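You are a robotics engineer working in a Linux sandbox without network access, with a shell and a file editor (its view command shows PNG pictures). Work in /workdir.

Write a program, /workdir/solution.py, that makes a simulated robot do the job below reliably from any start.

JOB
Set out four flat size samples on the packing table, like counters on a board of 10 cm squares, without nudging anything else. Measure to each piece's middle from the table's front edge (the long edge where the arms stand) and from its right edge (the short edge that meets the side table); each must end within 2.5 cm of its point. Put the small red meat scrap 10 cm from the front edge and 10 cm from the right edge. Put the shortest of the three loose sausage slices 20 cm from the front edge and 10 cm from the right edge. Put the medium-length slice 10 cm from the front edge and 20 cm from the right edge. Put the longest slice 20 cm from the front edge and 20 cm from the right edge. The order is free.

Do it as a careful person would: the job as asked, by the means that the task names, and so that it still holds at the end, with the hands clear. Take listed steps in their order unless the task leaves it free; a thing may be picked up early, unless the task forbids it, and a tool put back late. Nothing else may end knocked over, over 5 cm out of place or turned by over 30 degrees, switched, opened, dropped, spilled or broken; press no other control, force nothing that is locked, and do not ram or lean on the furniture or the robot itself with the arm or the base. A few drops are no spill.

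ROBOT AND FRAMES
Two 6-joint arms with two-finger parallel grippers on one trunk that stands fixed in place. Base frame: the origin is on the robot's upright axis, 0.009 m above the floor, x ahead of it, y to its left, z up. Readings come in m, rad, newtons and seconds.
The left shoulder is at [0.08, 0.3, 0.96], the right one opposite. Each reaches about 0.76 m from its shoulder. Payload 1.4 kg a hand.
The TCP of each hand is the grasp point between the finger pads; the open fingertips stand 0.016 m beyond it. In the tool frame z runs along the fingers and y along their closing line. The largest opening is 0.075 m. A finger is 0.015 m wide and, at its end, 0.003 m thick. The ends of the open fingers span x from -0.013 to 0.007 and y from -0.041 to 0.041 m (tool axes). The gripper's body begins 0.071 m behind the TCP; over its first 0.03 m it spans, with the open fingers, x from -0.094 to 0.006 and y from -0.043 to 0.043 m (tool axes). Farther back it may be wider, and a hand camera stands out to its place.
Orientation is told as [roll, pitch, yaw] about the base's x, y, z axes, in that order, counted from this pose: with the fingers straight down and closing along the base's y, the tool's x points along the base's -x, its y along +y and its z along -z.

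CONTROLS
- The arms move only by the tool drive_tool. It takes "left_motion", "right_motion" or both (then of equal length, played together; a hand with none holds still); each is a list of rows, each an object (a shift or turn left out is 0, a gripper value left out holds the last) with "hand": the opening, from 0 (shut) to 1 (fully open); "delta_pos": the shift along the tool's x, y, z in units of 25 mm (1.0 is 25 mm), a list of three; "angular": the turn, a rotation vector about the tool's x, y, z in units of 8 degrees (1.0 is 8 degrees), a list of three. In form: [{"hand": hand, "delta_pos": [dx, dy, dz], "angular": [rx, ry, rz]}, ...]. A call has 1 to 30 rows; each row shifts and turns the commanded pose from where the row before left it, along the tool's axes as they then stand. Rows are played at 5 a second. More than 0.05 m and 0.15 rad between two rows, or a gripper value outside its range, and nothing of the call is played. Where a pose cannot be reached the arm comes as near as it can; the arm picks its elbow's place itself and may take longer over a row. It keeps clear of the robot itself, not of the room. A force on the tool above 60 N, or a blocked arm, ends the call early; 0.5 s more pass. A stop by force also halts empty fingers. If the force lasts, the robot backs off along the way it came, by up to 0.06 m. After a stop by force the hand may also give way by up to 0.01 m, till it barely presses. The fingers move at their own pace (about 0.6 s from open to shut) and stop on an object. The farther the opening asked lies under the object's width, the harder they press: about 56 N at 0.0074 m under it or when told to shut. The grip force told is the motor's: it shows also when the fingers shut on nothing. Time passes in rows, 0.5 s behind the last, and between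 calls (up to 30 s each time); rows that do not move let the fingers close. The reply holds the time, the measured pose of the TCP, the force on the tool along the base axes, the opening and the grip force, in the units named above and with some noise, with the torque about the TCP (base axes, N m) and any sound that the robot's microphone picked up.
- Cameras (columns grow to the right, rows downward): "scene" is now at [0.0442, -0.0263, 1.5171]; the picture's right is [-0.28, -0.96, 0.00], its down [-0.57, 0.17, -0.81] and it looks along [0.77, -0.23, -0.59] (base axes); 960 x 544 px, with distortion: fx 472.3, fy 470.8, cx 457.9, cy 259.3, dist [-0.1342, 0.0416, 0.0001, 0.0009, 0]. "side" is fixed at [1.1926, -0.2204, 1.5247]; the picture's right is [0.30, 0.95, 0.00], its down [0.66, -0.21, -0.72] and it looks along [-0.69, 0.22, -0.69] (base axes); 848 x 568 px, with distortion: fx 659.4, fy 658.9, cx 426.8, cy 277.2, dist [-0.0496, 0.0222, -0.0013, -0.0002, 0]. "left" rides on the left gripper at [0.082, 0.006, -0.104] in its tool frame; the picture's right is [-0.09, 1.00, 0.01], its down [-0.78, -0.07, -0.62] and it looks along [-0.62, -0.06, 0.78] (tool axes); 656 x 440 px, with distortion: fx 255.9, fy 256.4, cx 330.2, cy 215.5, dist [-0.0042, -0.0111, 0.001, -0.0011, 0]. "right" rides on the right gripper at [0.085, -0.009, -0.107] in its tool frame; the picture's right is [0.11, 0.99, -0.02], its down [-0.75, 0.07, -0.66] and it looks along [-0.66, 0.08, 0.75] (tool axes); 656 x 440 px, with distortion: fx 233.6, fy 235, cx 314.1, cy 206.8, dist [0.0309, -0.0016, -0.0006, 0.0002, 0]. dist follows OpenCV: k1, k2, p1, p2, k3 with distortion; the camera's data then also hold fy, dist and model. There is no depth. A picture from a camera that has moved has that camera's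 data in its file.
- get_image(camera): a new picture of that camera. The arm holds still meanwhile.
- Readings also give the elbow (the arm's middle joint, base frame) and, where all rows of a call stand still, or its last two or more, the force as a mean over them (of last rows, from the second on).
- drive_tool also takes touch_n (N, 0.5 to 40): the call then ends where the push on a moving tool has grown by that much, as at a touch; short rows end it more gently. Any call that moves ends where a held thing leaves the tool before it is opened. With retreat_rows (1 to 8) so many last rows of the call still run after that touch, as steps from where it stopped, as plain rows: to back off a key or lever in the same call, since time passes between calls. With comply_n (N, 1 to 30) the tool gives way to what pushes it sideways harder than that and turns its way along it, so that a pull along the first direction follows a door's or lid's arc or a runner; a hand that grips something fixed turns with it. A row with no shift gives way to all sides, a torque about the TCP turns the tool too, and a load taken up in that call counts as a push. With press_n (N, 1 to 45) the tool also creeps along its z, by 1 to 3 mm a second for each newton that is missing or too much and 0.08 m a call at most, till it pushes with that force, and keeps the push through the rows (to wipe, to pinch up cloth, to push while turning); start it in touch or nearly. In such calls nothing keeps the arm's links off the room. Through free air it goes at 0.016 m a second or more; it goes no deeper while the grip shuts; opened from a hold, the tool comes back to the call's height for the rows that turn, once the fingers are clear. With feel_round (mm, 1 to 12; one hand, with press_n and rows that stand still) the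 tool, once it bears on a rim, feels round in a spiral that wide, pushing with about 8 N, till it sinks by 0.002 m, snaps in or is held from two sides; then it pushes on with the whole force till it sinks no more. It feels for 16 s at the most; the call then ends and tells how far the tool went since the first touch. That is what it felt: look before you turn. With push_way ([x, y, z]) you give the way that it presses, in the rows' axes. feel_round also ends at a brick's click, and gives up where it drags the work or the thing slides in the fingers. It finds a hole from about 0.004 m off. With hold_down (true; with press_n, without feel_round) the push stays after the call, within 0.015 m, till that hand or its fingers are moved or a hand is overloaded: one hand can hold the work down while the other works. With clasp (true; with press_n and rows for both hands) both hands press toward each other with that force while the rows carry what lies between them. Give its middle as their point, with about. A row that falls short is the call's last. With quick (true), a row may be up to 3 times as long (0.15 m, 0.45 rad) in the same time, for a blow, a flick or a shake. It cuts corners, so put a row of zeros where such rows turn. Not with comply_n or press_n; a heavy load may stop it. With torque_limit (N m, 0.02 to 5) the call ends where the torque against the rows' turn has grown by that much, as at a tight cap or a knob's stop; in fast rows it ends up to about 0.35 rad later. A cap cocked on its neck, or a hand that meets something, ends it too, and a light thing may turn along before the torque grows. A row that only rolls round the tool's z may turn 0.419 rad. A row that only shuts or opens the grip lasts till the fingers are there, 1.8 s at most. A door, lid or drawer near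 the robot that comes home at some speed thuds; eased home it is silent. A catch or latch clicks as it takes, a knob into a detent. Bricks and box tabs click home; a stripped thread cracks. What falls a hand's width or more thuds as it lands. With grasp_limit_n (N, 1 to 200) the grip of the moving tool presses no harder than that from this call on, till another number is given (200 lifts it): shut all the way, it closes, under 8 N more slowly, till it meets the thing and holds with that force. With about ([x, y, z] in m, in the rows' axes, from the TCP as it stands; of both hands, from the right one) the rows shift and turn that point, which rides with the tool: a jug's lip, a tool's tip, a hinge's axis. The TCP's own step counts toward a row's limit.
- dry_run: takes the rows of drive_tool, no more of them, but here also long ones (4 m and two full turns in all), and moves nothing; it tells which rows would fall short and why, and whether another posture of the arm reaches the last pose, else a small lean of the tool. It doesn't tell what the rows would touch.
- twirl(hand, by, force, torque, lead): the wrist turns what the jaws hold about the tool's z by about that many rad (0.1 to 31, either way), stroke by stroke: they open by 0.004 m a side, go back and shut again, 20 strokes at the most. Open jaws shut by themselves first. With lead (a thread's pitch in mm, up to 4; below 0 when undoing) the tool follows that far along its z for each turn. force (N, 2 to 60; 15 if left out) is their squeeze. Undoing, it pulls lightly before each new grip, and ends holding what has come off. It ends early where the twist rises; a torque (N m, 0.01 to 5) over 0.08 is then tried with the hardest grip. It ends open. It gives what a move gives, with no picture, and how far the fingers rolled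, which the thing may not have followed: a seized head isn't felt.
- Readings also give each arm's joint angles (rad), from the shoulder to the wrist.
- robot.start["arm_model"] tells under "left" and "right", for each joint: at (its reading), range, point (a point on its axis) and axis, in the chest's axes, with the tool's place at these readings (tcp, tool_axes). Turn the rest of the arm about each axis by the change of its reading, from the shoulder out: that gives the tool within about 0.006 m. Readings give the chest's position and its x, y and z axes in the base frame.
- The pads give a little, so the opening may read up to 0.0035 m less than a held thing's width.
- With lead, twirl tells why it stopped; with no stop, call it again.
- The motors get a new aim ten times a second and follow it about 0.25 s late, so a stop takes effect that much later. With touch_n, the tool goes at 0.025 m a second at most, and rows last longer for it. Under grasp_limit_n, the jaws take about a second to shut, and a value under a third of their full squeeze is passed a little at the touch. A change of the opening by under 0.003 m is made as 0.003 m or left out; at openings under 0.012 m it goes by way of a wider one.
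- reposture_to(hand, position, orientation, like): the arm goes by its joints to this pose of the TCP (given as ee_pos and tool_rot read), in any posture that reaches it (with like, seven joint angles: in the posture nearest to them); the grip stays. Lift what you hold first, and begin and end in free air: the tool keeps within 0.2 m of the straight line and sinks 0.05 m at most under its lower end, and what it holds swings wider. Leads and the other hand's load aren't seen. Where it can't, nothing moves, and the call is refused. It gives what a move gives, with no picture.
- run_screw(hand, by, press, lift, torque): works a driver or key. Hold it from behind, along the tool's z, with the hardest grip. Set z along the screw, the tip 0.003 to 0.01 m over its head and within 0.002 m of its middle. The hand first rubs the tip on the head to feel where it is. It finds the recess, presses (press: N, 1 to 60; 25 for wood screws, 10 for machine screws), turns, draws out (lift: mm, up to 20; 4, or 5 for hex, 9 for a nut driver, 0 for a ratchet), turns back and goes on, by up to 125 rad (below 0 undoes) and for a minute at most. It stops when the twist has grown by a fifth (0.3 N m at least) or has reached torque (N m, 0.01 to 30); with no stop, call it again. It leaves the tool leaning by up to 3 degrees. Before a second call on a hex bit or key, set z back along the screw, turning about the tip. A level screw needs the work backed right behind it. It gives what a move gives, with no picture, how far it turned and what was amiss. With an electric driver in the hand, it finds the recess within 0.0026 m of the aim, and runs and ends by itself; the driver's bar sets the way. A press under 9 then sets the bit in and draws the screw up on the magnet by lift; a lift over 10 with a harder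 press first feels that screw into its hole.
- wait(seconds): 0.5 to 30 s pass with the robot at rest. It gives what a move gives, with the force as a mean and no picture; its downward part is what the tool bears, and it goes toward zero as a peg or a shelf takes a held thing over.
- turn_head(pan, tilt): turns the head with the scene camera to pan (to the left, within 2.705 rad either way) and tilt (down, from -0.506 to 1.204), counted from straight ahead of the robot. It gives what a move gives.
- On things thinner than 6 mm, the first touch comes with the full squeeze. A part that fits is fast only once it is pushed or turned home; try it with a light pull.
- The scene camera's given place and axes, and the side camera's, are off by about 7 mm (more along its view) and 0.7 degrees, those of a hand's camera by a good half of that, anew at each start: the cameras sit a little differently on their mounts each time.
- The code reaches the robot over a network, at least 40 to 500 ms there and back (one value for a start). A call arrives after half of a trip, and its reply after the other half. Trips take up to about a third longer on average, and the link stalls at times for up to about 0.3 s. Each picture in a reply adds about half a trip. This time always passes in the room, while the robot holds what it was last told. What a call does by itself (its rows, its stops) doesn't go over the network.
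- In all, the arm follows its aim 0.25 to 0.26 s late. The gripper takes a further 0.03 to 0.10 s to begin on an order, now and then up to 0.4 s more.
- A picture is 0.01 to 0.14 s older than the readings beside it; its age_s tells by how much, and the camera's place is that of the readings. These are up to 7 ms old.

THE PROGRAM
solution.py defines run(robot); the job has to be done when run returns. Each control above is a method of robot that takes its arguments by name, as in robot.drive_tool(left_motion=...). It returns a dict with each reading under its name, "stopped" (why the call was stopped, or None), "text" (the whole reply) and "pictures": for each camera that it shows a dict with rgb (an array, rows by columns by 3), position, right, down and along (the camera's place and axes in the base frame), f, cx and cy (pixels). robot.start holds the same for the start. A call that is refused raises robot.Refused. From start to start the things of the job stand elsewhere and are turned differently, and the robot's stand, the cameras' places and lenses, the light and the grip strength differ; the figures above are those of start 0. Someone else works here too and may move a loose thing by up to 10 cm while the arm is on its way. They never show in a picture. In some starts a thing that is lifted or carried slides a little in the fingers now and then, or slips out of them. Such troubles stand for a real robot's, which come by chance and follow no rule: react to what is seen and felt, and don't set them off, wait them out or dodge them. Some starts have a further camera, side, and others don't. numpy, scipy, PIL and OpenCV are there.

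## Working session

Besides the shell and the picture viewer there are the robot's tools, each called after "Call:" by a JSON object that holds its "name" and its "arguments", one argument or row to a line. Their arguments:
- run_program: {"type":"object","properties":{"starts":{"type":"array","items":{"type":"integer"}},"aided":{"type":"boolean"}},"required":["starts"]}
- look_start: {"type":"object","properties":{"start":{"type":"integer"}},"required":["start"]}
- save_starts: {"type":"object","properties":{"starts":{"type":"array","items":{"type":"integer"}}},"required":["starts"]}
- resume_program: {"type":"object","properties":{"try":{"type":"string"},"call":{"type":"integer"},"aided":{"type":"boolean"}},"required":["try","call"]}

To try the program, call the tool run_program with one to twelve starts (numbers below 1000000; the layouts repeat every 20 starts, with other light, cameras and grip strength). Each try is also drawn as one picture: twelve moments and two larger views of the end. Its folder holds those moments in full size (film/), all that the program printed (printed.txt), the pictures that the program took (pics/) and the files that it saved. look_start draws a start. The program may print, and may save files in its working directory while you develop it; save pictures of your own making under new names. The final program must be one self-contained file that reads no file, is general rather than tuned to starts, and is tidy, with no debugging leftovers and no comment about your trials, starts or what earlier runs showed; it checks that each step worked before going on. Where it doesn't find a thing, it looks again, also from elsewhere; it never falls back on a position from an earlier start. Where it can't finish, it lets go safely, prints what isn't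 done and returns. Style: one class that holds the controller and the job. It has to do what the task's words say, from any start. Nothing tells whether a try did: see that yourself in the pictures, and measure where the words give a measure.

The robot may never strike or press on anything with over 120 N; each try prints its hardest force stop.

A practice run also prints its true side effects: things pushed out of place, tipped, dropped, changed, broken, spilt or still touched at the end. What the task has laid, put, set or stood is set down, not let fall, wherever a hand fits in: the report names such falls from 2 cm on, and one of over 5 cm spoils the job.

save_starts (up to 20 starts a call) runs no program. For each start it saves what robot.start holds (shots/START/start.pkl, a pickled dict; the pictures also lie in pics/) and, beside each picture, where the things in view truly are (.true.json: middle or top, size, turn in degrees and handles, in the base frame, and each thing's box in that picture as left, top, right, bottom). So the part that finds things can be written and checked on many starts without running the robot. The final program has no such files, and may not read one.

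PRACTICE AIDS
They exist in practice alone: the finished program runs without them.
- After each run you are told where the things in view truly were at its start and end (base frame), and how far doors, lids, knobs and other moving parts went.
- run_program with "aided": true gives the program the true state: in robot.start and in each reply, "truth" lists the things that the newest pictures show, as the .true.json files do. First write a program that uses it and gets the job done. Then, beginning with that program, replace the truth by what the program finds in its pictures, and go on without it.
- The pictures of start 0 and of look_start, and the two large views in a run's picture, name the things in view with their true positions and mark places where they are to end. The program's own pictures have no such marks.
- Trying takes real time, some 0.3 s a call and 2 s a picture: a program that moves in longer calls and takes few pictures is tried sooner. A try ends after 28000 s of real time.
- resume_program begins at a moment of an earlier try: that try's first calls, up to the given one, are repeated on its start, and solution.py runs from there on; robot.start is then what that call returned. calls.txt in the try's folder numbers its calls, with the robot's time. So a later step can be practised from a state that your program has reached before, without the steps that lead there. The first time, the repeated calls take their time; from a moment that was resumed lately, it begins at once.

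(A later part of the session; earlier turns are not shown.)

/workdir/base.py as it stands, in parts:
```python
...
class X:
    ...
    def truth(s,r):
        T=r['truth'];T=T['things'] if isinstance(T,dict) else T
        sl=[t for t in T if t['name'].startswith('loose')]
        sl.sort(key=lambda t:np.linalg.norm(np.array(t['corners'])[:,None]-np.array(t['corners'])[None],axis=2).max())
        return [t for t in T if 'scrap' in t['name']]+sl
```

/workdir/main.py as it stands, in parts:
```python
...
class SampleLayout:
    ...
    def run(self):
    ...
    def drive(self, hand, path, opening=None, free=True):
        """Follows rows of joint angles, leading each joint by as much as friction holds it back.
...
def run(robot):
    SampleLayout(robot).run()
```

```bash
cd /workdir && ls runs/025_start40; cat moves.py; python3 moves.py -sl runs/025*
```

```text
calls.txt
debug.txt
drive.txt
film
film.png
pics
printed.txt
solution.py
# one line a move
import sys,re,glob
only=[a[1:] for a in sys.argv[1:] if a.startswith('-')]
for d in [a for a in sys.argv[1:] if not a.startswith('-')]:
    txt=open(d+'/debug.txt').read(); parts=re.split(r'\n(?= *[\d.]+ #\d+ survey)',txt)
    def pcs(p): return {m[1][:3]:(float(m[2]),float(m[3]),int(m[4]),int(m[5]),int(m[6])) for m in re.finditer(r'(shortest|medium|longest|meat) \w+ \[ *([-\d.]+) +([-\d.]+) *\] (\d+)x(\d+) h(-?\d+)',p)}
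    for p,q in zip(parts,parts[1:]):
        P,Q=pcs(p),pcs(q); G=re.findall(r'plan_grip (\w+) cost (\S+) yaw (\S+) tilt (\d+) open (\d+) tip \[ *([-\d.]+) +([-\d.]+).*to \[ *([\d.]+) +([\d.]+)',p)
        if not G or not P: continue
        g=G[-1]; n=min(P,key=lambda k:abs(P[k][0]-float(g[5]))+abs(P[k][1]-float(g[6]))); a=P[n]; b=Q.get(n)
        pre=re.split(r'plan_release',p)[0]; J=re.findall(r'jaws .* w (\S+) f (\S+)',pre); H=re.findall(r'check_hold ([\d.]+) (\S+) end (\S+)',p); E=re.findall(r"!! (\w+) \w+\('(.{0,28})",p)
        if 'bad' in only and not E or 'mea' in only and n!='mea' or 'sl' in only and n=='mea': continue
        print('s'+d.split('start')[1],'t'+p.split()[0].split('.')[0],n,g[0][0],'(%.0f,%.0f) %dx%d'%a[:4],'y%s t%s a%d'%(g[2],g[3],(a[4]-int(g[2])+90)%180-90),'td%d'%re.split(' jaws ',p)[0].count('touch_down'),J and '/'.join(J[-1])+'x%d'%len(J),' '.join('%.1f/%s,%s'%(float(h[0])*1000,h[1],h[2].replace('nan','')) for h in H),b and '-> (%.0f,%.0f) %dx%d'%b[:4],*(E[:1] and E[0]))
s40 t87 med r (268,179) 80x32 y-25 t39 a-28 td1 25.2/0.0x1 25.2/0.2, 25.2/0.0, -> (111,194) 85x29
s40 t133 med r (111,194) 85x29 y-35 t6 a-1 td1 22.3/0.8x1 22.3/0.5, 22.3/0.3, -> (101,198) 89x27
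s40 t176 sho r (268,72) 52x22 y-40 t39 a-25 td1 15.5/0.7x1  -> (268,74) 54x20 check_hold it is not between the finger
s40 t216 sho r (268,74) 54x20 y-30 t36 a-11 td2 14.9/0.0x1 14.9/0.0, 14.9/0.3, -> (207,96) 56x19
s40 t264 lon r (250,286) 101x37 y0 t36 a-5 td1 27.5/0.5x1 27.3/0.5, 27.3/0.3, -> (209,202) 105x35
s41 t53 med r (280,187) 88x36 y-25 t42 a-28 td1 26.6/1.9x1  -> (284,191) 90x33 check_hold it is not between the finger
s41 t94 med r (284,191) 90x33 y-20 t42 a-22 td1 25.3/0.7x1  -> (284,194) 91x32 check_hold it is not between the finger
s41 t133 med r (284,194) 91x32 y0 t39 a-32 td1 22.1/0.8x1 22.1/0.6, -> (98,205) 90x31 check_hold it is not between the finger
s41 t182 sho r (278,76) 57x26 y-40 t45 a-25 td1 20.5/1.0x1  -> (283,80) 58x25 check_hold it is not between the finger
s41 t221 sho r (283,80) 58x25 y-30 t42 a-25 td1 18.6/0.1x1 18.6/0.3, 18.6/0.3, -> (200,101) 60x23
s41 t265 lon r (261,298) 109x41 y5 t39 a-10 td1 32.0/0.0x1 32.0/0.2, 32.0/0.7, -> (197,201) 111x40
s43 t51 med r (278,187) 83x32 y-40 t36 a-14 td1 24.9/0.8x1 25.2/0.2, 24.9/0.1, -> (105,199) 88x30
s43 t92 sho r (278,77) 53x21 y-50 t39 a-15 td1 17.4/0.4x1 17.4/0.3, 17.4/0.1, -> (208,96) 56x19
s43 t129 lon r (259,297) 105x39 y-5 t27 a-1 td1 28.8/0.7x1 28.8/0.5, 28.8/0.2, -> (205,197) 108x37
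s44 t50 med r (279,188) 84x32 y-25 t39 a-28 td1 25.6/0.3x1 25.6/0.4, -> (190,186) 85x29 check_hold it is not between the finger
s44 t102 med r (190,186) 85x29 y-50 t21 a-7 td1 20.2/0.6x1 21.8/3.6, 21.4/0.0, -> (99,198) 90x28
s44 t144 sho r (278,77) 53x22 y-45 t42 a-21 td1 17.9/0.0x1  -> (283,72) 57x20 check_hold it is not between the finger
s44 t184 sho r (283,72) 57x20 y-40 t42 a-25 td1 15.7/0.5x1 13.1/0.0, 13.4/0.3, -> (199,97) 60x18
s44 t225 lon r (260,298) 103x38 y5 t36 a-11 td1 30.4/0.8x1 30.4/0.7, 30.4/0.2, -> (201,203) 107x37
s46 t66 med r (272,182) 86x34 y-25 t39 a-28 td1 24.6/0.4x1 27.5/0.1, -> (265,182) 90x31 check_hold it is not between the finger
s46 t120 med r (265,182) 90x31 y-20 t36 a-7 td1 23.5/0.2x1 23.5/0.1, 23.5/0.7, -> (102,196) 90x31
s46 t171 sho r (271,74) 56x24 y-45 t42 a-21 td1 17.8/0.2x1 17.8/0.2, 17.8/0.0, -> (200,98) 58x22
s46 t217 lon r (253,290) 106x39 y0 t36 a-5 td1 29.2/0.8x1 29.2/0.6, 29.2/0.8, -> (203,203) 110x38
s47 t104 med r (276,185) 86x34 y-40 t30 a-13 td1 27.4/0.2x1 27.4/0.4, 27.4/0.1, -> (102,194) 89x33
s47 t153 sho r (275,75) 57x24 y-50 t27 a-15 td1 17.4/0.6x1 17.4/0.6, 17.4/0.0, -> (201,97) 60x22
s47 t204 lon r (258,295) 108x40 y-5 t27 a0 td1 31.4/0.0x1 31.4/0.6, 31.4/0.0, -> (200,202) 109x39
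s48 t54 med r (281,188) 85x33 y-35 t33 a-18 td1 26.4/0.1x1 26.4/0.1, -> (279,188) 87x31 check_hold it is not between the finger
s48 t104 med r (279,188) 87x31 y-35 t33 a-13 td1 24.3/0.5x1 24.3/0.5, 24.3/0.7, -> (93,194) 90x31
s48 t149 sho r (282,77) 57x23 y-45 t30 a-20 td1 18.0/0.5x1 18.0/0.2, 18.0/0.6, -> (193,99) 58x21
s48 t191 lon r (262,300) 107x39 y0 t30 a-5 td1 31.1/0.7x1 30.9/0.2, 30.9/0.8, -> (197,204) 109x39
s52 t60 med l (277,183) 84x37 y-45 t27 a-8 td1 29.1/0.0x1 28.8/0.7, -> (213,189) 85x37 check_hold it is not between the finger
s52 t101 med l (213,189) 85x37 y-55 t9 a-1 td1 27.8/0.6x1 27.8/0.1, 27.8/0.3, -> (97,200) 84x35
s52 t141 sho l (276,74) 59x26 y-55 t33 a-13 td1 19.8/0.7x1 19.8/0.0, 19.8/0.6, -> (195,101) 59x25
s52 t180 lon l (256,294) 106x41 y-5 t18 a2 td1 32.3/0.8x1 32.0/0.4, 32.0/0.4, -> (199,204) 108x40
s54 t63 med l (278,186) 84x36 y-40 t39 a-13 td1 27.9/0.9x1 27.9/0.2, 27.9/0.1, -> (94,198) 84x34
s54 t113 sho l (277,74) 57x25 y-45 t45 a-23 td1 19.1/0.3x1 19.1/0.4, 19.1/0.6, -> (201,105) 59x24
s54 t164 lon l (259,297) 106x40 y5 t30 a-8 td1 31.9/0.5x1 31.9/0.6, 31.9/0.2, -> (199,200) 109x39
s57 t73 med r (280,188) 85x33 y-45 t27 a-8 td1 25.9/0.4x1 25.9/0.3, 25.9/0.1, -> (93,194) 88x32
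s57 t125 sho r (278,76) 55x23 y-55 t24 a-10 td1 17.8/0.6x1 17.8/0.5, 17.8/0.4, -> (199,97) 58x21
s57 t175 lon r (261,299) 107x40 y-5 t24 a0 td1 31.0/1.2x1 31.0/0.4, 31.0/0.3, -> (194,201) 110x39
```

```bash
cd /workdir && cat an2.py | head -40; cat runs/025_start40/printed.txt | head; ls runs/025_start40/*.json 2>/dev/null
```

```text
import cv2,numpy as np,pickle,json,glob
from an1 import *
def project(p,P):
    c=(P-p['position'])@camR(p);z=np.maximum(c[...,2],1e-3);x=c[...,0]/z;y=c[...,1]/z
    k1,k2,p1,p2,k3=p['dist'];r=x*x+y*y;g=1+r*(k1+r*(k2+r*k3))
    return np.stack([p['f']*(x*g+2*p1*x*y+p2*(r+2*x*x))+p['cx'],p['fy']*(y*g+p1*(r+2*y*y)+2*p2*x*y)+p['cy']],-1)
def truth(i):
    T={}
    for c in ['scene','side','right','left']:
        try:t=json.load(open(f'/workdir/shots/{i}/pics/000_{c}.true.json'))
        except FileNotFoundError: continue
        for th in t['things']: T[(th['name'],str(th.get('centre',th.get('top'))))]=th
    T=X.truth(None,{'truth':list(T.values())})
    P=np.array([t['centre'][:2] for t in T[1:]])
    ref=np.array([[0.2765,0.075],[0.2777,0.185],[0.256,0.295]])
    a=ref-ref.mean(0);b=P-P.mean(0)
    th=np.arctan2((a[:,0]*b[:,1]-a[:,1]*b[:,0]).sum(),(a*b).sum())
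    R=rotm([0,0,th]);o=np.r_[P.mean(0)-R[:2,:2]@ref.mean(0),T[0]['foot_top_z'][0]]
    return o,R,T
if __name__=='__main__':
    out=[]
    for i,f in [(0,'runs/003_start0/s1.pkl'),(3,'runs/003_start3/s1.pkl'),(12,'runs/003_start12/s1.pkl'),(14,'runs/003_start14/s1.pkl'),(6,0),(9,0),(17,0),(38,0)]:
        p=pickle.load(open(f or f'shots/{i}/start.pkl','rb'))['pictures']['scene']
        o,R,T=truth(i)
        u,v=np.meshgrid(np.arange(0.42,-0.06,-0.001),np.arange(0.42,-0.07,-0.001),indexing='ij')
        m=project(p,o+np.stack([u,v,0*u+0.025],-1)@R.T).astype(np.float32)
        im=cv2.remap(p['rgb'],m,None,cv2.INTER_CUBIC)[...,::-1].copy()
        im[420,::8]=(0,255,0);im[::8,420]=(0,255,0);out.append(im)
    cv2.imwrite('z.png',np.vstack([np.hstack(out[:4]),np.hstack(out[4:])]))
Setback with the shortest slice: it is not between the fingers.
The meat scrap lies 0.5 cm from its point.
The medium slice lies 0.2 cm from its point.
The shortest slice lies 0.8 cm from its point.
The longest slice lies 0.9 cm from its point.
```

```bash
cd /workdir && cat > chk.py <<'E'
# usage: lines "start sx sy sz ax ay bx by cx cy" (scrap, short, medium, long)
import sys,numpy as np,an2
G=np.array([[.1,.1],[.2,.1],[.1,.2],[.2,.2]])
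for l in sys.stdin:
    v=l.split()
    if not v: continue
    s=int(v[0]); v=np.array(v[1:],float)/1000
    o,R,T=an2.truth(s%20)
    P=v.reshape(4,2)
    e=(P-o[:2])@R[:2,:2]-G
    print(s,' '.join('(%3.0f,%3.0f)'%tuple(x*1000) for x in e),'max %.0f'%(1000*np.linalg.norm(e,axis=1).max()))
E
python3 chk.py <<'E'
40 504 -294 614 -304 505 -198 613 -195
41 498 -304 598 -293 489 -200 584 -194
43 491 -371 596 -362 483 -271 581 -261
44 484 -283 587 -281 479 -192 575 -176
46 495 -311 604 -299 496 -208 594 -191
47 431 -283 532 -281 428 -189 522 -176
48 424 -272 515 -272 413 -182 513 -167
52 431 206 527 220 417 305 517 321
54 487 135 590 148 476 230 578 241
57 425 -302 522 -302 416 -210 513 -199
E
python3 moves.py -sl runs/019* runs/020* | awk '{print}' | cut -c1-130
```

```text
40 (  5,  9) ( 15, -0) (  6,  5) ( 14,  9) max 16
41 ( -2, -3) ( -2, -1) ( -1,  1) ( -6, -1) max 7
43 (  2, -3) (  7, -6) (  5, -3) (  4, -4) max 9
44 ( -5,  4) ( -2, -4) ( -0, -5) ( -3,  1) max 6
46 ( -4, -3) (  6, -1) (  6, -1) (  5,  8) max 9
47 (  2,  1) (  3, -3) (  4, -5) ( -1,  3) max 6
48 (  0,  1) ( -9, -3) ( -7, -9) ( -7,  2) max 11
52 (  0,  1) ( -3,  4) ( -2,  1) ( -1,  5) max 5
54 ( -2,  2) (  1,  5) ( -5, -2) ( -2, -1) max 6
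57 (  0, -1) ( -3, -4) ( -6, -9) ( -9, -1) max 11
s1 t55 med r (275,184) 85x33 y-25 t42 a-28 td1 26.5/0.0x1 26.5/0.2,-3 26.3/0.2,3 -> (101,196) 90x29
s1 t97 sho r (275,75) 55x23 y-35 t42 a-30 td1 16.8/0.4x1 16.7/0.9,-3 16.7/0.4,-4 -> (199,97) 58x21
s1 t141 lon r (257,294) 105x39 y5 t36 a-10 td1 29.5/0.7x1 29.5/1.0,-6 29.5/0.6,-5 -> (200,201) 109x38
s2 t73 med r (280,188) 86x34 y-40 t30 a-13 td1 26.5/0.4x1 26.5/0.4,-4 26.5/0.1,-5 -> (93,199) 88x32
s2 t126 sho r (279,76) 56x24 y-50 t27 a-15 td1 17.7/0.4x1 17.7/0.2,-4 17.7/0.4,-3 -> (196,99) 58x22
s2 t176 lon r (261,299) 106x40 y-5 t27 a0 td1 29.8/0.8x1 29.8/0.1,-6 29.8/0.7,-5 -> (196,199) 110x38
s3 t59 med r (279,187) 88x33 y-40 t36 a-13 td1 23.8/0.4x1 25.8/0.1,7 25.8/0.7,3 -> (104,197) 90x32
s3 t108 sho r (279,77) 55x24 y-50 t39 a-15 td1 16.7/0.8x1  -> (273,81) 57x22 check_hold it is not between the finger
s3 t148 sho r (273,81) 57x22 y-40 t33 a-6 td1 17.0/0.4x1 17.0/0.2,-3 17.0/0.2,-2 -> (201,99) 59x21
s3 t190 lon r (260,297) 106x39 y-5 t27 a-1 td1 30.9/1.0x1 30.9/0.1,-6 30.9/0.2,-6 -> (201,199) 108x39
s4 t52 med r (278,186) 85x33 y-25 t39 a-28 td1 26.0/0.4x1 26.0/0.4,-4 -> (257,179) 89x29 check_hold it is not between the finger
s4 t98 med r (257,179) 89x29 y-25 t33 a-10 td1 22.2/0.6x1 22.2/0.0,-5 22.2/0.0,-5 -> (94,196) 89x29
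s4 t142 sho r (277,76) 55x22 y-40 t39 a-25 td1 16.5/1.4x1 16.3/0.1,0 16.3/0.3,6 -> (199,100) 59x19
s4 t185 lon r (259,295) 105x39 y0 t36 a-5 td1 28.8/1.1x1 29.0/0.4,-8 29.0/0.0,-8 -> (198,200) 109x37
s5 t54 med r (277,186) 87x34 y-40 t30 a-13 td1 26.8/0.0x1 27.2/0.2,-11 27.2/0.1,-6 -> (98,197) 90x33
s5 t99 sho r (275,75) 57x25 y-50 t30 a-15 td1 18.0/0.4x1 18.0/0.4,7 18.0/0.5,7 -> (200,100) 60x22
s5 t144 lon r (258,296) 108x40 y-5 t24 a-1 td1 32.0/0.3x1 32.0/0.2,-3 32.0/0.2,-3 -> (198,201) 109x40
s6 t172 med r (273,182) 83x32 y-30 t39 a-23 td1 25.3/0.4x1 25.3/0.6,9 25.3/0.4,5 -> (100,193) 84x31
s6 t222 sho r (272,75) 52x23 y-40 t39 a-25 td1 17.6/0.8x1 17.6/0.5,1 17.6/0.2,2 -> (199,96) 55x21
s6 t268 lon r (253,290) 103x38 y5 t33 a-10 td1 28.1/1.1x1 28.0/0.1,-15 -> (250,289) 105x37 check_hold it is not between the finger
s6 t319 lon r (250,289) 105x37 y0 t33 a1 td1 26.3/1.3x1 26.2/0.5,-6 26.2/0.7,-5 -> (203,202) 109x35
s7 t48 med r (282,189) 88x34 y-40 t30 a-13 td1 27.8/0.0x1 27.8/0.1,-11 -> (276,188) 91x32 check_hold it is not between the finger
s7 t91 med r (276,188) 91x32 y-35 t27 a-2 td1 24.4/0.0x1 24.4/0.2,-4 24.4/0.2,-3 -> (94,198) 92x31
s7 t131 sho r (281,77) 58x24 y-50 t27 a-15 td1 18.7/0.1x1 18.7/0.5,-0 18.7/0.3,1 -> (197,99) 60x22
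s7 t174 lon r (263,301) 109x40 y-5 t27 a0 td1 31.9/1.0x1 31.8/0.4,-5 31.8/0.2,-4 -> (197,199) 111x40
s8 t176 med r (275,184) 84x33 y-40 t33 a-13 td1 26.9/0.0x1 24.1/0.4,-2 -> (255,180) 90x29 check_hold it is not between the finger
s8 t233 med r (255,180) 90x29 y-30 t24 a-8 td1 22.7/0.3x1 22.7/0.4,-0 22.7/0.4,-0 -> (99,200) 91x29
s8 t283 sho r (272,74) 55x23 y-50 t30 a-16 td1 17.1/0.5x1 17.1/0.4,0 17.1/0.4,1 -> (202,100) 59x21
s8 t333 lon r (255,292) 105x38 y-5 t30 a0 td1 28.7/1.7x1 28.3/0.7,-7 28.3/0.7,-7 -> (197,207) 109x37
s10 t109 med r (272,182) 83x33 y-40 t30 a-13 td1 26.0/0.1x1 26.0/0.2,-2 26.0/0.4,-0 -> (106,193) 84x31
s10 t160 sho r (271,74) 55x23 y-60 t18 a-6 td1 16.7/0.0x1 16.7/1.2,-2 16.7/0.1,-2 -> (214,93) 58x21
s10 t214 sho r (214,93) 58x21 y-60 t6 a-2 td1 14.5/2.1x1 14.3/0.7,-4 14.3/0.3,-4 -> (202,100) 62x19
s10 t262 lon r (254,291) 103x39 y0 t24 a-4 td1 29.7/1.2x1 29.7/0.3,-3 29.7/0.2,-3 -> (207,202) 107x37
s11 t57 med r (278,186) 87x35 y-35 t30 a-18 td1 26.0/0.0x1 28.8/0.0,-12 -> (275,183) 92x33 check_hold it is not between the finger
s11 t111 med r (275,183) 92x33 y-25 t27 a-8 td1 25.7/0.1x1 24.2/0.5,-2 23.9/0.1,-5 -> (100,196) 92x33
s11 t158 sho r (276,76) 58x25 y-50 t30 a-15 td1 20.1/0.1x1 20.1/0.1,-11 20.1/0.0,-9 -> (200,98) 59x24
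s11 t201 lon r (258,296) 109x41 y-5 t27 a0 td1 31.6/0.5x1 31.6/0.2,-7 31.6/0.2,-9 -> (195,199) 109x41
s13 t117 med r (280,188) 85x34 y-35 t30 a-18 td1 27.4/0.3x1 27.4/0.5,7 27.4/0.1,4 -> (96,201) 86x32
s13 t165 sho r (279,77) 56x24 y-60 t24 a-6 td1 18.2/0.1x1 18.2/0.8,-2 18.2/0.3,-1 -> (200,98) 58x22
s13 t210 lon r (259,298) 107x39 y0 t30 a-4 td1 30.8/1.2x1 30.8/0.0,-10 30.8/0.3,-10 -> (194,203) 109x38
s15 t56 med l (273,183) 80x31 y-45 t36 a-8 td1 24.8/0.0x1 24.8/0.7,15 24.8/0.5,10 -> (104,202) 84x30
s15 t97 sho r (272,74) 52x21 y-30 t39 a-36 td1 17.2/0.4x1 17.2/0.3,2 17.2/0.0,4 -> (207,98) 53x20
s15 t143 lon l (253,291) 102x37 y-5 t21 a1 td1 28.1/0.8x1 28.1/0.5,-4 28.1/1.0,-5 -> (200,202) 107x36
s16 t52 med r (279,187) 86x33 y-50 t30 a-3 td1 24.7/1.5x1 24.7/0.3,-4 24.7/0.2,-3 -> (92,197) 89x31
s16 t95 sho r (277,76) 56x23 y-50 t30 a-15 td1 17.4/0.2x1 17.4/0.1,-2 17.4/0.0,-1 -> (197,99) 59x20
s16 t135 lon r (260,297) 106x39 y-5 t21 a0 td1 31.2/0.8x1 31.2/0.5,-5 31.2/0.5,-5 -> (195,200) 108x39
s17 t163 med r (273,182) 84x33 y-45 t27 a-8 td1 24.2/0.7x1 24.2/0.5,-5 24.2/0.7,-5 -> (106,198) 91x29
s17 t224 sho r (272,74) 55x23 y-55 t24 a-11 td1 16.9/0.1x1 16.9/0.5,-1 16.9/0.2,-1 -> (204,100) 58x21
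s17 t274 lon r (254,290) 104x38 y-5 t21 a0 td1 28.6/0.6x1 28.6/0.9,-5 28.6/0.0,-6 -> (200,201) 108x37
s18 t55 med r (280,188) 85x32 y-45 t27 a-8 td1 25.9/0.2x1 25.9/0.7,-3 25.9/0.1,-3 -> (94,193) 87x31
s18 t103 sho r (278,76) 55x22 y-55 t24 a-11 td1 17.9/0.0x1 18.1/0.4,-4 18.1/0.4,-3 -> (197,98) 58x20
s18 t141 lon r (261,298) 106x39 y-5 t24 a0 td1 29.5/4.3x1 29.3/0.5,-4 29.3/1.1,-4 -> (196,194) 109x38
s19 t63 med r (271,181) 83x32 y-30 t33 a-23 td1 25.2/0.0x1 25.3/0.0,6 25.2/0.0,13 -> (100,194) 88x29
s19 t115 sho r (271,74) 54x22 y-45 t36 a-20 td1 17.5/0.4x1 17.5/0.3,3 17.5/0.6,4 -> (201,99) 57x20
s19 t165 lon r (253,289) 103x38 y0 t30 a-5 td1 28.2/1.3x1 28.2/0.3,-5 28.2/0.4,-5 -> (200,203) 107x37
s26 t94 med r (275,184) 84x33 y-25 t39 a-29 td1 24.4/3.2x1  -> (280,182) 86x30 check_hold it is not between the finger
s26 t141 med r (280,182) 86x30 y-25 t39 a-17 td1 20.9/0.9x1 21.1/0.3,2 21.1/0.6,6 -> (97,195) 88x30
s26 t188 sho r (274,75) 54x23 y-45 t42 a-20 td1 18.6/0.4x1 18.6/0.1,10 18.6/0.6,12 -> (201,95) 57x21
s26 t234 lon r (256,293) 104x39 y5 t36 a-10 td1 30.5/0.1x1 30.5/0.3,-7 30.5/0.9,-6 -> (200,202) 108x37
s8 t68 med r (273,183) 84x33 y-40 t33 a-13 td1 26.2/0.0x1 26.2/0.1,4 26.2/0.6,2 -> (100,199) 88x31
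s8 t125 sho r (272,74) 54x23 y-50 t30 a-16 td1 17.1/0.5x1 17.1/0.3,-3 17.1/0.2,-2 -> (200,101) 58x21
s8 t172 lon r (254,291) 105x38 y-5 t30 a0 td1 28.3/0.9x1 28.7/0.2,-5 28.7/0.4,-4 -> (199,204) 109x37
s9 t52 med r (277,186) 84x34 y-40 t30 a-13 td1 26.2/1.0x1 26.0/0.1,10 26.0/0.8,8 -> (100,205) 87x32
s9 t95 sho r (277,76) 56x23 y-60 t24 a-6 td1 17.4/0.4x1 17.4/0.1,-3 17.4/0.2,-2 -> (200,100) 59x22
s9 t137 lon r (258,296) 106x39 y5 t27 a-10 td1 29.0/0.8x1 28.8/0.6,-6 28.8/0.7,-6 -> (198,202) 111x37
```

```bash
cd /workdir && grep -n -B3 -A8 "w 24.6 f" runs/025_start46/debug.txt | cut -c1-150 | head -40; n=$(grep "w 24.6 f" runs/025_start46/debug.txt | head -1 | sed 's/.*#\([0-9]*\).*/\1/'); awk -v n=$n '$1>=n-1 && $1<=n+6' runs/025_start46/drive.txt | cut -c1-330
```

```text
50- 84.9 #53 touch_down shift [-14.4  11.9   9.5] tip [276.2 180.3   0. ] w 74.8 f 0.1 tilt 39 roll 0.2
51- 86.1 #55 sight shift [-12.3  11.6   9.5] bend [ 0.2  0.8  1.1 -0.5] n 5 seen True cam 4 tip [278.4 180.5   0.3]
52- 87.6 #56 glide tip [278.1 181.7   1.1] w 74.8 f 0.0 tilt 40 roll 0.6
53: 95.3 #57 jaws tip [276.9 182.8   2.6] w 24.6 f 0.4 tilt 40 roll 0.4
54- 95.3 #57 plan_release [102.6 194.5   0. ] yaw -65
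55- 95.3 #57 carrying_height 16
56- 97.0 #58 glide tip [277.4 183.7  12.4] w 27.5 f 0.2 tilt 39 roll 0.1
57- 98.3 #60 check_hold 0.0275 0.1 end nan
58-102.5 #61 glide tip [102.6 195.1  15.2] w 27.5 f 0.0 tilt 39 roll 0.1
59-  !! check_hold Setback('it is not between the fingers')
60-105.8 #64 glide tip [102.9 194.   -1.1] w 27.5 f 0.0 tilt 39 roll -0.3
61-106.8 #65 glide tip [103.1 193.8  -0.8] w 27.5 f 0.0 tilt 39 roll -0.0
56 1 87.6 [0.6679, -0.2068, 0.8611] [0.047, -0.702, -0.379] [0.3, 0.2, 0.2] 0.0748 0.0 []
57 6 95.3 [0.6667, -0.2057, 0.8626] [0.044, -0.7, -0.375] [-14.3, -3.5, -1.6] 0.0246 0.4 []
58 2 97.0 [0.6673, -0.2048, 0.8724] [0.038, -0.684, -0.37] [-1.0, -0.7, 1.5] 0.0275 0.2 []
61 15 102.5 [0.4946, -0.2058, 0.8731] [0.033, -0.665, -1.074] [7.6, 3.8, -1.1] 0.0275 0.0 []
```

```bash
cd /workdir && cat pick.py; sed -n '/^ *53\.[0-9] /,/^ *94\.[0-9] /p' runs/025_start41/debug.txt | cut -c1-160; ls runs/025_start41/pics | head -40 | tr '\n' ' '
```

```text
# pick.py RUN cols t t t ... : montage of the pictures nearest to these robot times (hand pictures cropped round the tips)
import sys, re, glob, cv2, numpy as np, os
d=sys.argv[1]; cols=int(sys.argv[2])
ts=[float(l.split()[1]) for l in open(d+'/calls.txt') if 'get_image' in l]
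fs=sorted(glob.glob(d+'/pics/*.png'),key=lambda f:int(os.path.basename(f).split('_')[0])); fs=[f for f in fs if not os.path.basename(f).startswith('000')]
assert len(fs)==len(ts),(len(fs),len(ts))
ims=[]
for a in sys.argv[3:]:
    full=a.endswith('f'); t=float(a.rstrip('f')); f=fs[np.abs(np.array(ts)-t).argmin()]; im=cv2.imread(f)
    if im.shape[1]==656 and not full: im=im[40:260,156:484]
    if im.shape[1]==960 and not full: im=im[110:410,236:684]
    im=cv2.resize(im,(492,330),interpolation=cv2.INTER_AREA if im.shape[1]>492 else cv2.INTER_CUBIC)
    cv2.putText(im,a+' '+os.path.basename(f)[:-4],(5,20),0,0.6,(0,255,255),2); ims.append(im)
while len(ims)%cols: ims.append(np.zeros_like(ims[0]))
cv2.imwrite('/tmp/m.png',np.vstack([np.hstack(ims[i:i+cols]) for i in range(0,len(ims),cols)]))
 53.7 #36 survey corner [ 413.6 -414.8  850. ] 
     shortest slice [278.3  76.4] 57x26 h115 oval 0.99 red 0.92 
     medium slice [279.6 187. ] 88x36 h127 oval 0.98 red 0.94 
     longest slice [260.2 298. ] 108x41 h175 oval 0.98 red 0.82 
     meat scrap [97.2 98.9] 13x10 h-138 oval 0.99 red 0.53
 53.7 #36 plan_grip right cost 1.6 yaw -25 tilt 42 open 75 tip [282.3 185.7   0. ] to [100. 200.]
 62.6 #40 sight shift [ 7.2 -6.3  1. ] bend [-0.  -0.2  0.7 -1.4] n 3 seen True cam 3 tip [222.9 206.7  73.9]
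 62.6 #40 plan_grip right cost 1.6 yaw -25 tilt 42 open 75 tip [282.3 185.7   0. ] to [100. 200.]
 64.5 #41 glide tip [251.4 199.   41.2] w 74.9 f 0.1 tilt 42 roll -0.0
 65.7 #43 sight shift [ 7.6 -4.6  0.7] bend [-0.  -0.2  0.9 -1.5] n 5 seen True cam 4 tip [251.8 200.6  41.3]
 67.6 #44 glide tip [282.7 185.2  20.5] w 74.9 f 0.0 tilt 42 roll 0.1
 69.2 #45 glide tip [282.3 187.3   1.5] w 74.9 f 0.1 tilt 42 roll 0.2
 70.3 #46 glide tip [282.5 185.8   0.6] w 74.9 f 0.1 tilt 42 roll 0.2
 70.3 #46 touch_down shift [ 7.6 -4.6  0.1] tip [282.5 185.8   0. ] w 74.9 f 0.1 tilt 42 roll 0.2
 71.5 #48 sight shift [ 6.6 -4.5  0.1] bend [-0.2 -0.8  0.6 -2. ] n 6 seen True cam 5 tip [281.4 186.2   2. ]
 72.7 #49 glide tip [282.7 186.3   2.2] w 74.9 f 0.1 tilt 42 roll 0.4
 75.6 #50 jaws tip [285.4 186.8   2.6] w 26.6 f 1.9 tilt 43 roll 0.6
 75.6 #50 plan_release [100.8 198.2   0. ] yaw -65
 75.6 #50 carrying_height 16
 77.2 #51 glide tip [286.7 187.9  13.2] w 26.2 f 0.6 tilt 42 roll -0.1
  !! check_hold Setback('it is not between the fingers')
 79.9 #54 glide tip [289.4 188.5   2.6] w 26.2 f 0.6 tilt 43 roll 0.2
 81.4 #55 glide tip [288.5 186.8   2. ] w 26.9 f 2.5 tilt 43 roll 0.5
 81.4 #55 touch_down shift [ 6.6 -4.5 -1.9] tip [288.5 186.8   0. ] w 26.9 f 2.5 tilt 43 roll 0.5
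 83.9 #56 jaws tip [288.5 187.2   1.7] w 47.4 f 0.1 tilt 43 roll 0.4
 85.6 #57 glide tip [288.5 186.8  29.1] w 47.4 f 0.0 tilt 42 roll -0.0
 86.8 #58 glide tip [281.4 186.8  70.2] w 47.4 f 0.1 tilt 44 roll 0.9
 87.7 #59 glide tip [283.8 185.   77. ] w 47.4 f 0.0 tilt 44 roll 1.3
 94.0 #62 survey corner [ 414.2 -414.6  850. ] 
000_left.json 000_left.png 000_right.json 000_right.png 000_scene.json 000_scene.png 000_side.json 000_side.png 009_scene.json 009_scene.png 012_scene.json 012_scene.png 017_right.json 017_right.png 020_right.json 020_right.png 026_right.json 026_right.png 044_scene.json 044_scene.png 049_right.json 049_right.png 052_right.json 052_right.png 058_right.json 058_right.png 065_right.json 065_right.png 076_scene.json 076_scene.png 081_right.json 081_right.png 084_right.json 084_right.png 090_right.json 090_right.png 096_right.json 096_right.png 107_scene.json 107_scene.png 
```

```bash
cd /workdir && grep -n "sight\|check_hold" runs/025_start41/debug.txt | cut -c1-60 | sed -n 6,32p; python3 pick.py runs/025_start41 3 71.5 78 111.5 118 200 206
```

```text
38: 62.6 #40 sight shift [ 7.2 -6.3  1. ] bend [-0.  -0.2  0
41: 65.7 #43 sight shift [ 7.6 -4.6  0.7] bend [-0.  -0.2  0
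46: 71.5 #48 sight shift [ 6.6 -4.5  0.1] bend [-0.2 -0.8  0
52:  !! check_hold Setback('it is not between the fingers')
66:102.6 #66 sight shift [ 7.9 -6.8 -0.9] bend [-0.1 -0.5  0
69:105.7 #69 sight shift [ 8.7 -4.7 -0.7] bend [-0.1 -0.4  0
74:111.6 #74 sight shift [ 7.7 -5.3 -1.7] bend [-0.2 -1.2  0
80:  !! check_hold Setback('it is not between the fingers')
94:141.8 #92 sight shift [ 7.8 -7.2 -2.9] bend [-0.2 -0.9  0
97:144.8 #95 sight shift [ 5.8 -5.4 -2.7] bend [-0.2 -1.2 -0
102:150.8 #100 sight shift [ 6.6 -4.6 -3.9] bend [-0.4 -1.8 
108:156.7 #105 check_hold 0.0221 0.6 end nan
112:  !! check_hold Setback('it is not between the fingers')
126:190.9 #123 sight shift [ 2.9 -8.1 -1.5] bend [-0.2 -1.  
129:194.0 #126 sight shift [ 4.5 -7.  -2.2] bend [-0.2 -0.9 
136:202.1 #133 sight shift [ 6.8 -5.7 -1.9] bend [-0.2 -0.9 
142:  !! check_hold Setback('it is not between the fingers')
155:230.0 #150 sight shift [ 7.6 -9.5 -1.7] bend [-0.2 -0.7 
158:233.1 #153 sight shift [ 8.7 -7.5 -2.1] bend [-0.1 -0.7 
164:239.9 #159 sight shift [10.3 -7.7 -1.8] bend [-0.1 -0.7 
170:245.8 #164 check_hold 0.0186 0.3 end nan
174:251.5 #169 check_hold 0.0186 0.3 end nan
188:274.0 #182 sight shift [10.1 -6.   0.6] bend [-0.1 -0.3 
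191:277.1 #185 sight shift [ 9.6 -3.8  0.5] bend [-0.1 -0.3 
196:283.1 #190 sight shift [11.6 -3.  -1.4] bend [-0.1 -0.4 
202:290.1 #195 check_hold 0.032 0.2 end nan
204:294.2 #198 check_hold 0.032 0.7 end nan
```

View /tmp/m.png

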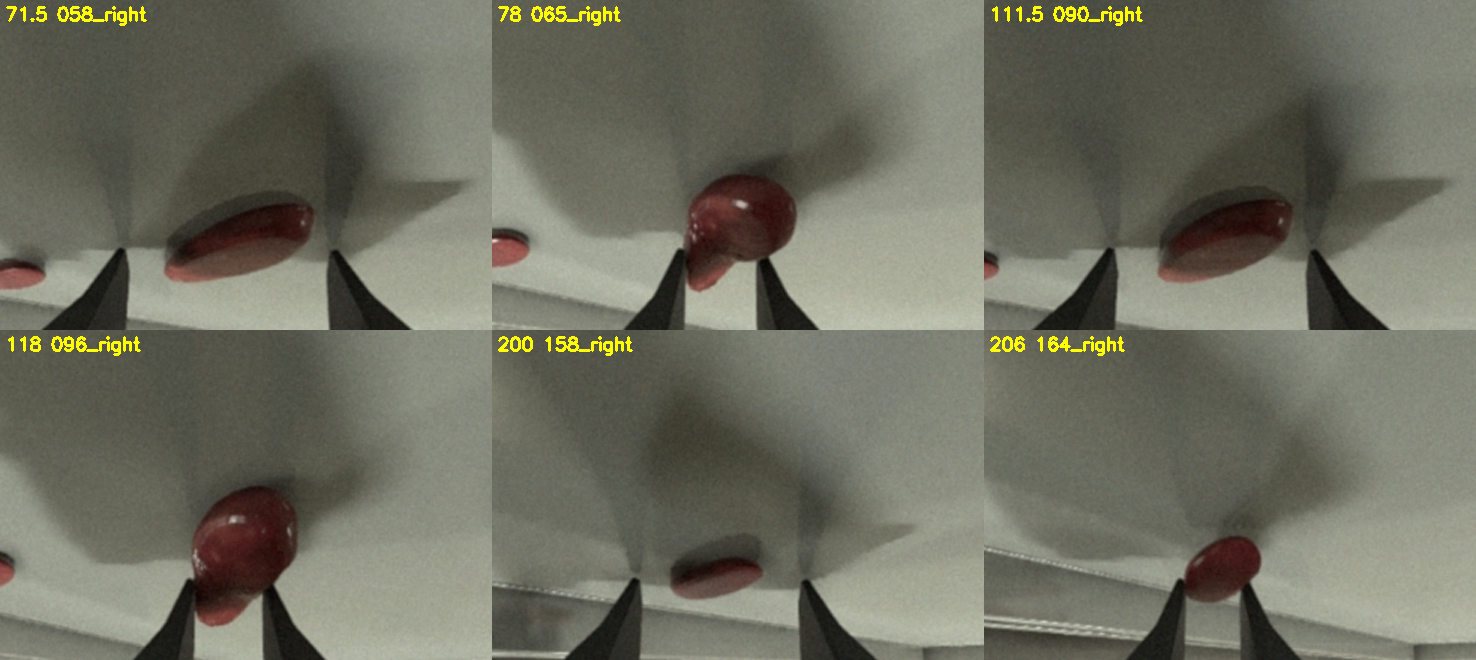

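```bash
cd /workdir && grep -n "behind = " main_v*.py; cp main.py main_v6.py
for s in 40 44 46 48 52; do echo s$s $(grep -B1 '!! check_hold' runs/025_start$s/debug.txt | grep -v '!!' | awk '{print $1}'); done
python3 - <<'E'
import subprocess,cv2,numpy as np,re
rows=[]
for s in (40,44,48,52):
    txt=open(f'runs/025_start{s}/debug.txt').read().split('\n')
    for i,l in enumerate(txt):
        if '!! check_hold' in l:
            t=float(txt[i-1].split()[0])
            ts=[float(x.split()[0]) for x in txt[:i] if ' sight ' in x][-1]
            tc=[float(x.split()[0]) for x in txt[:i] if ' check_hold ' in x and '!!' not in x][-1]
            subprocess.run(['python3','pick.py',f'runs/025_start{s}','3',str(ts),str(tc if tc>ts else t+1),str(t+1)])
            rows.append(cv2.resize(cv2.imread('/tmp/m.png'),None,fx=.6,fy=.6,interpolation=cv2.INTER_AREA))
cv2.imwrite('/tmp/m.png',np.vstack(rows))
E
```

```text
main_v1.py:589:        behind = 0.006 * (1 - tilt / np.radians(50))[:, None] * level_way(yaw)
main_v2.py:649:        behind = 0.006 * (1 - tilt / np.radians(50))[:, None] * level_way(yaw)
main_v3.py:661:        behind = 0.006 * (1 - tilt / np.radians(50))[:, None] * level_way(yaw)
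main_v4.py:663:        behind = 0.006 * (1 - tilt / np.radians(50))[:, None] * level_way(yaw)
main_v5.py:683:        behind = 0.0065 * (1 - tilt / np.radians(42))[:, None] * level_way(yaw) + off_middle * level_way(yaw + askew)
s40 200.7
s44 86.2 -- 167.6
s46 102.5
s48 87.1
s52 86.3
```

View /tmp/m.png

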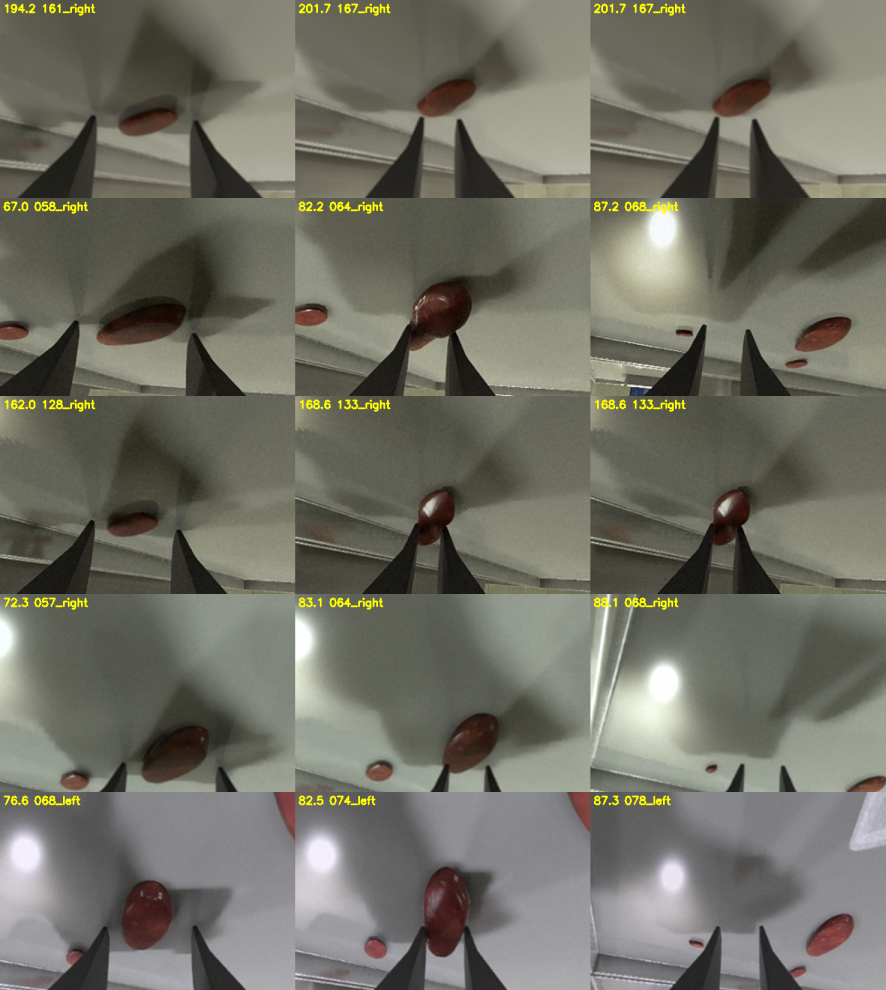

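```bash
cd /workdir && cat > jw.py <<'E'
import sys,re
for d in sys.argv[1:]:
    L=open(d+'/debug.txt').read().split('\n'); D={l.split()[0]:l for l in open(d+'/drive.txt')}
    for i,l in enumerate(L):
        if 'plan_release' in l and ' jaws ' in L[i-1] and ' glide ' in L[i-2]:
            g=lambda x:[float(v) for v in re.search(r'tip \[(.*?)\]',x)[1].split()]
            a,b=g(L[i-2]),g(L[i-1]); n=L[i-1].split()[1][1:]
            w=re.search(r'w (\S+) f (\S+) tilt (\d+) roll (\S+)',L[i-1]); rest='\n'.join(L[i:i+9])
            w2=re.search(r'glide .* w (\S+)',rest)[1]
            F=lambda k:re.findall(r'\[(.*?)\]',D[str(k)])[2]
            print(d[-2:],L[i-2].split()[0],'dt %.1f'%(float(L[i-1].split()[0])-float(L[i-2].split()[0])),'d %.1f %.1f %.1f'%tuple(y-x for x,y in zip(a,b)),'z %.1f'%b[2],'w',w[1],w2,'t',w[3],'r',w[4],'F',F(int(n)-1),'|',F(n),'BAD' if '!!' in rest else '')
E
python3 jw.py runs/025*
```

```text
40 108.0 dt 2.3 d 2.6 0.4 -0.3 z 0.1 w 25.2 25.2 t 39 r 0.4 F -9.3, -0.9, 1.0 | 5.4, 2.6, 4.3 
40 151.8 dt 2.1 d -0.6 0.2 -0.1 z -0.4 w 22.3 22.3 t 6 r 0.4 F 5.6, 1.4, 6.1 | 1.8, 0.4, 4.2 
40 195.4 dt 3.2 d 2.9 -0.5 0.8 z 0.8 w 15.5 18.5 t 40 r 0.8 F -8.9, -0.8, 0.8 | 2.1, 0.9, 0.7 BAD
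40 241.4 dt 2.1 d 0.3 -1.2 -1.3 z -1.5 w 14.9 14.9 t 36 r 0.5 F -2.4, 1.1, 1.1 | -5.6, -0.1, 1.7 
40 283.3 dt 2.8 d 2.3 0.0 -0.4 z 0.7 w 27.5 27.3 t 37 r 0.2 F 9.6, 4.1, 4.4 | -7.9, -2.4, 0.3 
41 72.7 dt 2.9 d 2.7 0.5 0.4 z 2.6 w 26.6 26.2 t 43 r 0.6 F -5.9, -2.0, 1.9 | 10.5, 3.1, 4.0 BAD
41 112.8 dt 2.1 d 1.3 0.8 0.0 z 1.9 w 25.3 25.3 t 43 r 0.5 F -12.1, -3.5, 0.7 | -6.4, -0.9, 0.1 BAD
41 152.1 dt 2.2 d 1.1 0.8 0.5 z 2.4 w 22.1 22.1 t 40 r 0.2 F -15.4, -2.9, 0.3 | -5.0, -0.5, 1.6 BAD
41 203.3 dt 2.4 d -0.2 -1.4 0.0 z 0.7 w 20.5 20.5 t 46 r 0.4 F 2.1, 0.3, 2.1 | 6.7, 1.9, 2.0 BAD
41 241.1 dt 2.2 d 0.0 -1.6 0.4 z 0.6 w 18.6 18.6 t 43 r 0.3 F -0.9, -0.5, 0.1 | 4.7, 0.5, 0.8 
41 284.3 dt 3.2 d -1.4 -0.5 -0.1 z 0.3 w 32.0 32.0 t 40 r -0.0 F 2.8, 1.4, 0.6 | 5.4, 1.8, 2.0 
43 68.0 dt 2.3 d 2.2 0.9 -0.1 z -0.9 w 24.9 25.2 t 37 r 0.2 F -2.3, -0.7, 2.9 | -6.5, -1.1, 1.3 
43 108.3 dt 2.2 d 2.4 0.4 -0.6 z -1.3 w 17.4 17.4 t 39 r 0.4 F 1.8, 0.0, 2.2 | -3.8, 0.2, 2.0 
43 146.1 dt 2.9 d 3.4 -2.5 0.3 z 0.4 w 28.8 28.8 t 27 r 0.1 F -11.1, -2.9, 1.4 | 2.1, 2.5, 4.5 
44 68.2 dt 11.6 d 0.2 0.3 -0.5 z 1.0 w 25.6 25.6 t 40 r 0.4 F 12.6, 4.6, 3.1 | 5.4, 0.4, 0.7 BAD
44 120.5 dt 2.9 d -0.1 -0.7 1.7 z 1.6 w 20.2 20.2 t 22 r 0.7 F 7.8, 2.2, 1.9 | 9.9, 2.4, 1.7 
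44 163.2 dt 2.5 d -1.9 -1.7 -0.2 z 0.7 w 17.9 15.0 t 43 r 0.4 F -4.3, 0.1, -0.1 | -7.6, -0.5, -1.1 BAD
44 202.0 dt 2.9 d 0.3 0.2 -0.2 z -0.7 w 15.7 13.1 t 42 r 0.1 F 7.3, 0.8, 2.0 | -1.5, 0.2, -0.7 
44 245.2 dt 7.0 d 0.1 1.7 -0.2 z 0.2 w 30.4 30.4 t 36 r 0.3 F -7.7, -3.2, 2.0 | -8.0, -3.1, 1.1 
46 87.6 dt 7.7 d -1.2 1.1 1.5 z 2.6 w 24.6 27.5 t 40 r 0.4 F 0.3, 0.2, 0.2 | -14.3, -3.5, -1.6 BAD
46 140.3 dt 7.0 d -2.1 -0.1 0.5 z 1.2 w 23.5 23.5 t 37 r 0.1 F 10.8, 2.1, 1.5 | -0.9, 0.6, -0.6 
46 193.4 dt 2.6 d -1.3 -0.9 0.0 z 0.3 w 17.8 17.8 t 43 r 0.1 F -3.8, -1.1, 1.2 | -1.4, 0.3, -0.5 
46 238.8 dt 3.1 d -0.6 1.3 -0.1 z -0.5 w 29.2 29.2 t 36 r 0.1 F 10.9, 5.1, 4.3 | -1.1, -0.1, -0.6 
47 125.7 dt 2.3 d -1.9 -1.2 2.3 z 2.6 w 27.4 27.4 t 31 r 0.4 F 7.3, 3.2, 2.9 | -7.4, -2.5, -1.2 
47 174.5 dt 7.2 d -1.9 -1.0 0.0 z 0.4 w 17.4 17.4 t 27 r 0.1 F 8.2, 2.8, 4.6 | 0.2, 0.7, 1.5 
47 226.2 dt 2.2 d 0.1 -0.3 -0.1 z 0.9 w 31.4 31.4 t 28 r 0.1 F 7.5, 4.2, 3.1 | 1.8, 0.6, 0.2 
48 73.5 dt 7.1 d -7.2 2.1 1.1 z -0.4 w 26.4 26.4 t 33 r 0.3 F 12.7, 4.0, 1.3 | -4.8, -2.4, -0.5 BAD
48 122.8 dt 2.3 d -3.4 3.3 0.4 z -0.7 w 24.3 24.3 t 34 r 0.5 F 11.7, 2.1, 2.7 | -3.5, -2.2, -0.8 
48 167.7 dt 2.4 d -0.9 2.8 0.0 z -1.0 w 18.0 18.0 t 31 r 0.5 F 1.1, -0.9, 0.4 | 6.8, 0.6, 2.9 
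48 210.5 dt 2.2 d -1.1 0.2 -0.3 z -0.3 w 31.1 30.9 t 32 r 0.3 F 13.5, 5.3, 1.1 | 0.9, -0.8, 0.6 
52 77.8 dt 2.2 d -2.7 -0.4 -0.8 z -1.2 w 29.1 28.8 t 28 r 0.4 F 11.4, 0.3, 1.4 | 5.4, -0.3, 0.9 BAD
52 118.8 dt 2.2 d -1.0 -1.2 -0.7 z -0.3 w 27.8 27.8 t 9 r -0.0 F 4.6, 0.4, 2.0 | 4.7, -0.8, 3.9 
52 158.4 dt 2.3 d -0.5 0.1 0.1 z 0.2 w 19.8 19.8 t 34 r 0.1 F -0.4, 0.4, 3.1 | -2.2, 0.5, 2.1 
52 196.8 dt 2.0 d 0.0 0.2 0.2 z -0.2 w 32.3 32.0 t 19 r -0.0 F -7.5, -2.5, 3.0 | -4.3, -1.8, 2.1 
54 85.4 dt 2.5 d -1.1 -1.1 -0.5 z 0.6 w 27.9 27.9 t 40 r 0.3 F 11.6, -0.3, 2.9 | 6.6, -0.5, 2.1 
54 135.9 dt 2.8 d -2.8 -1.3 -0.8 z -1.2 w 19.1 19.1 t 46 r -0.0 F 10.9, -2.5, 1.1 | 8.3, -2.3, 0.3 
54 188.3 dt 7.1 d -0.2 3.7 -0.5 z 0.0 w 31.9 31.9 t 31 r 0.3 F -4.7, -0.8, 2.4 | -3.8, 0.1, 1.4 
57 96.2 dt 2.5 d -1.6 -0.5 4.4 z 5.4 w 25.9 25.9 t 28 r 0.7 F 11.0, 1.6, 2.8 | 2.5, -0.4, 1.0 
57 148.4 dt 2.3 d -2.1 -1.3 -0.4 z -0.2 w 17.8 17.8 t 24 r 0.1 F 13.0, 1.2, 2.5 | 1.6, -0.2, -0.1 
57 198.6 dt 2.6 d 0.5 -0.2 -0.2 z 0.0 w 31.0 31.0 t 24 r 0.0 F -11.1, -3.1, 1.3 | -9.0, -3.6, 0.2 
```

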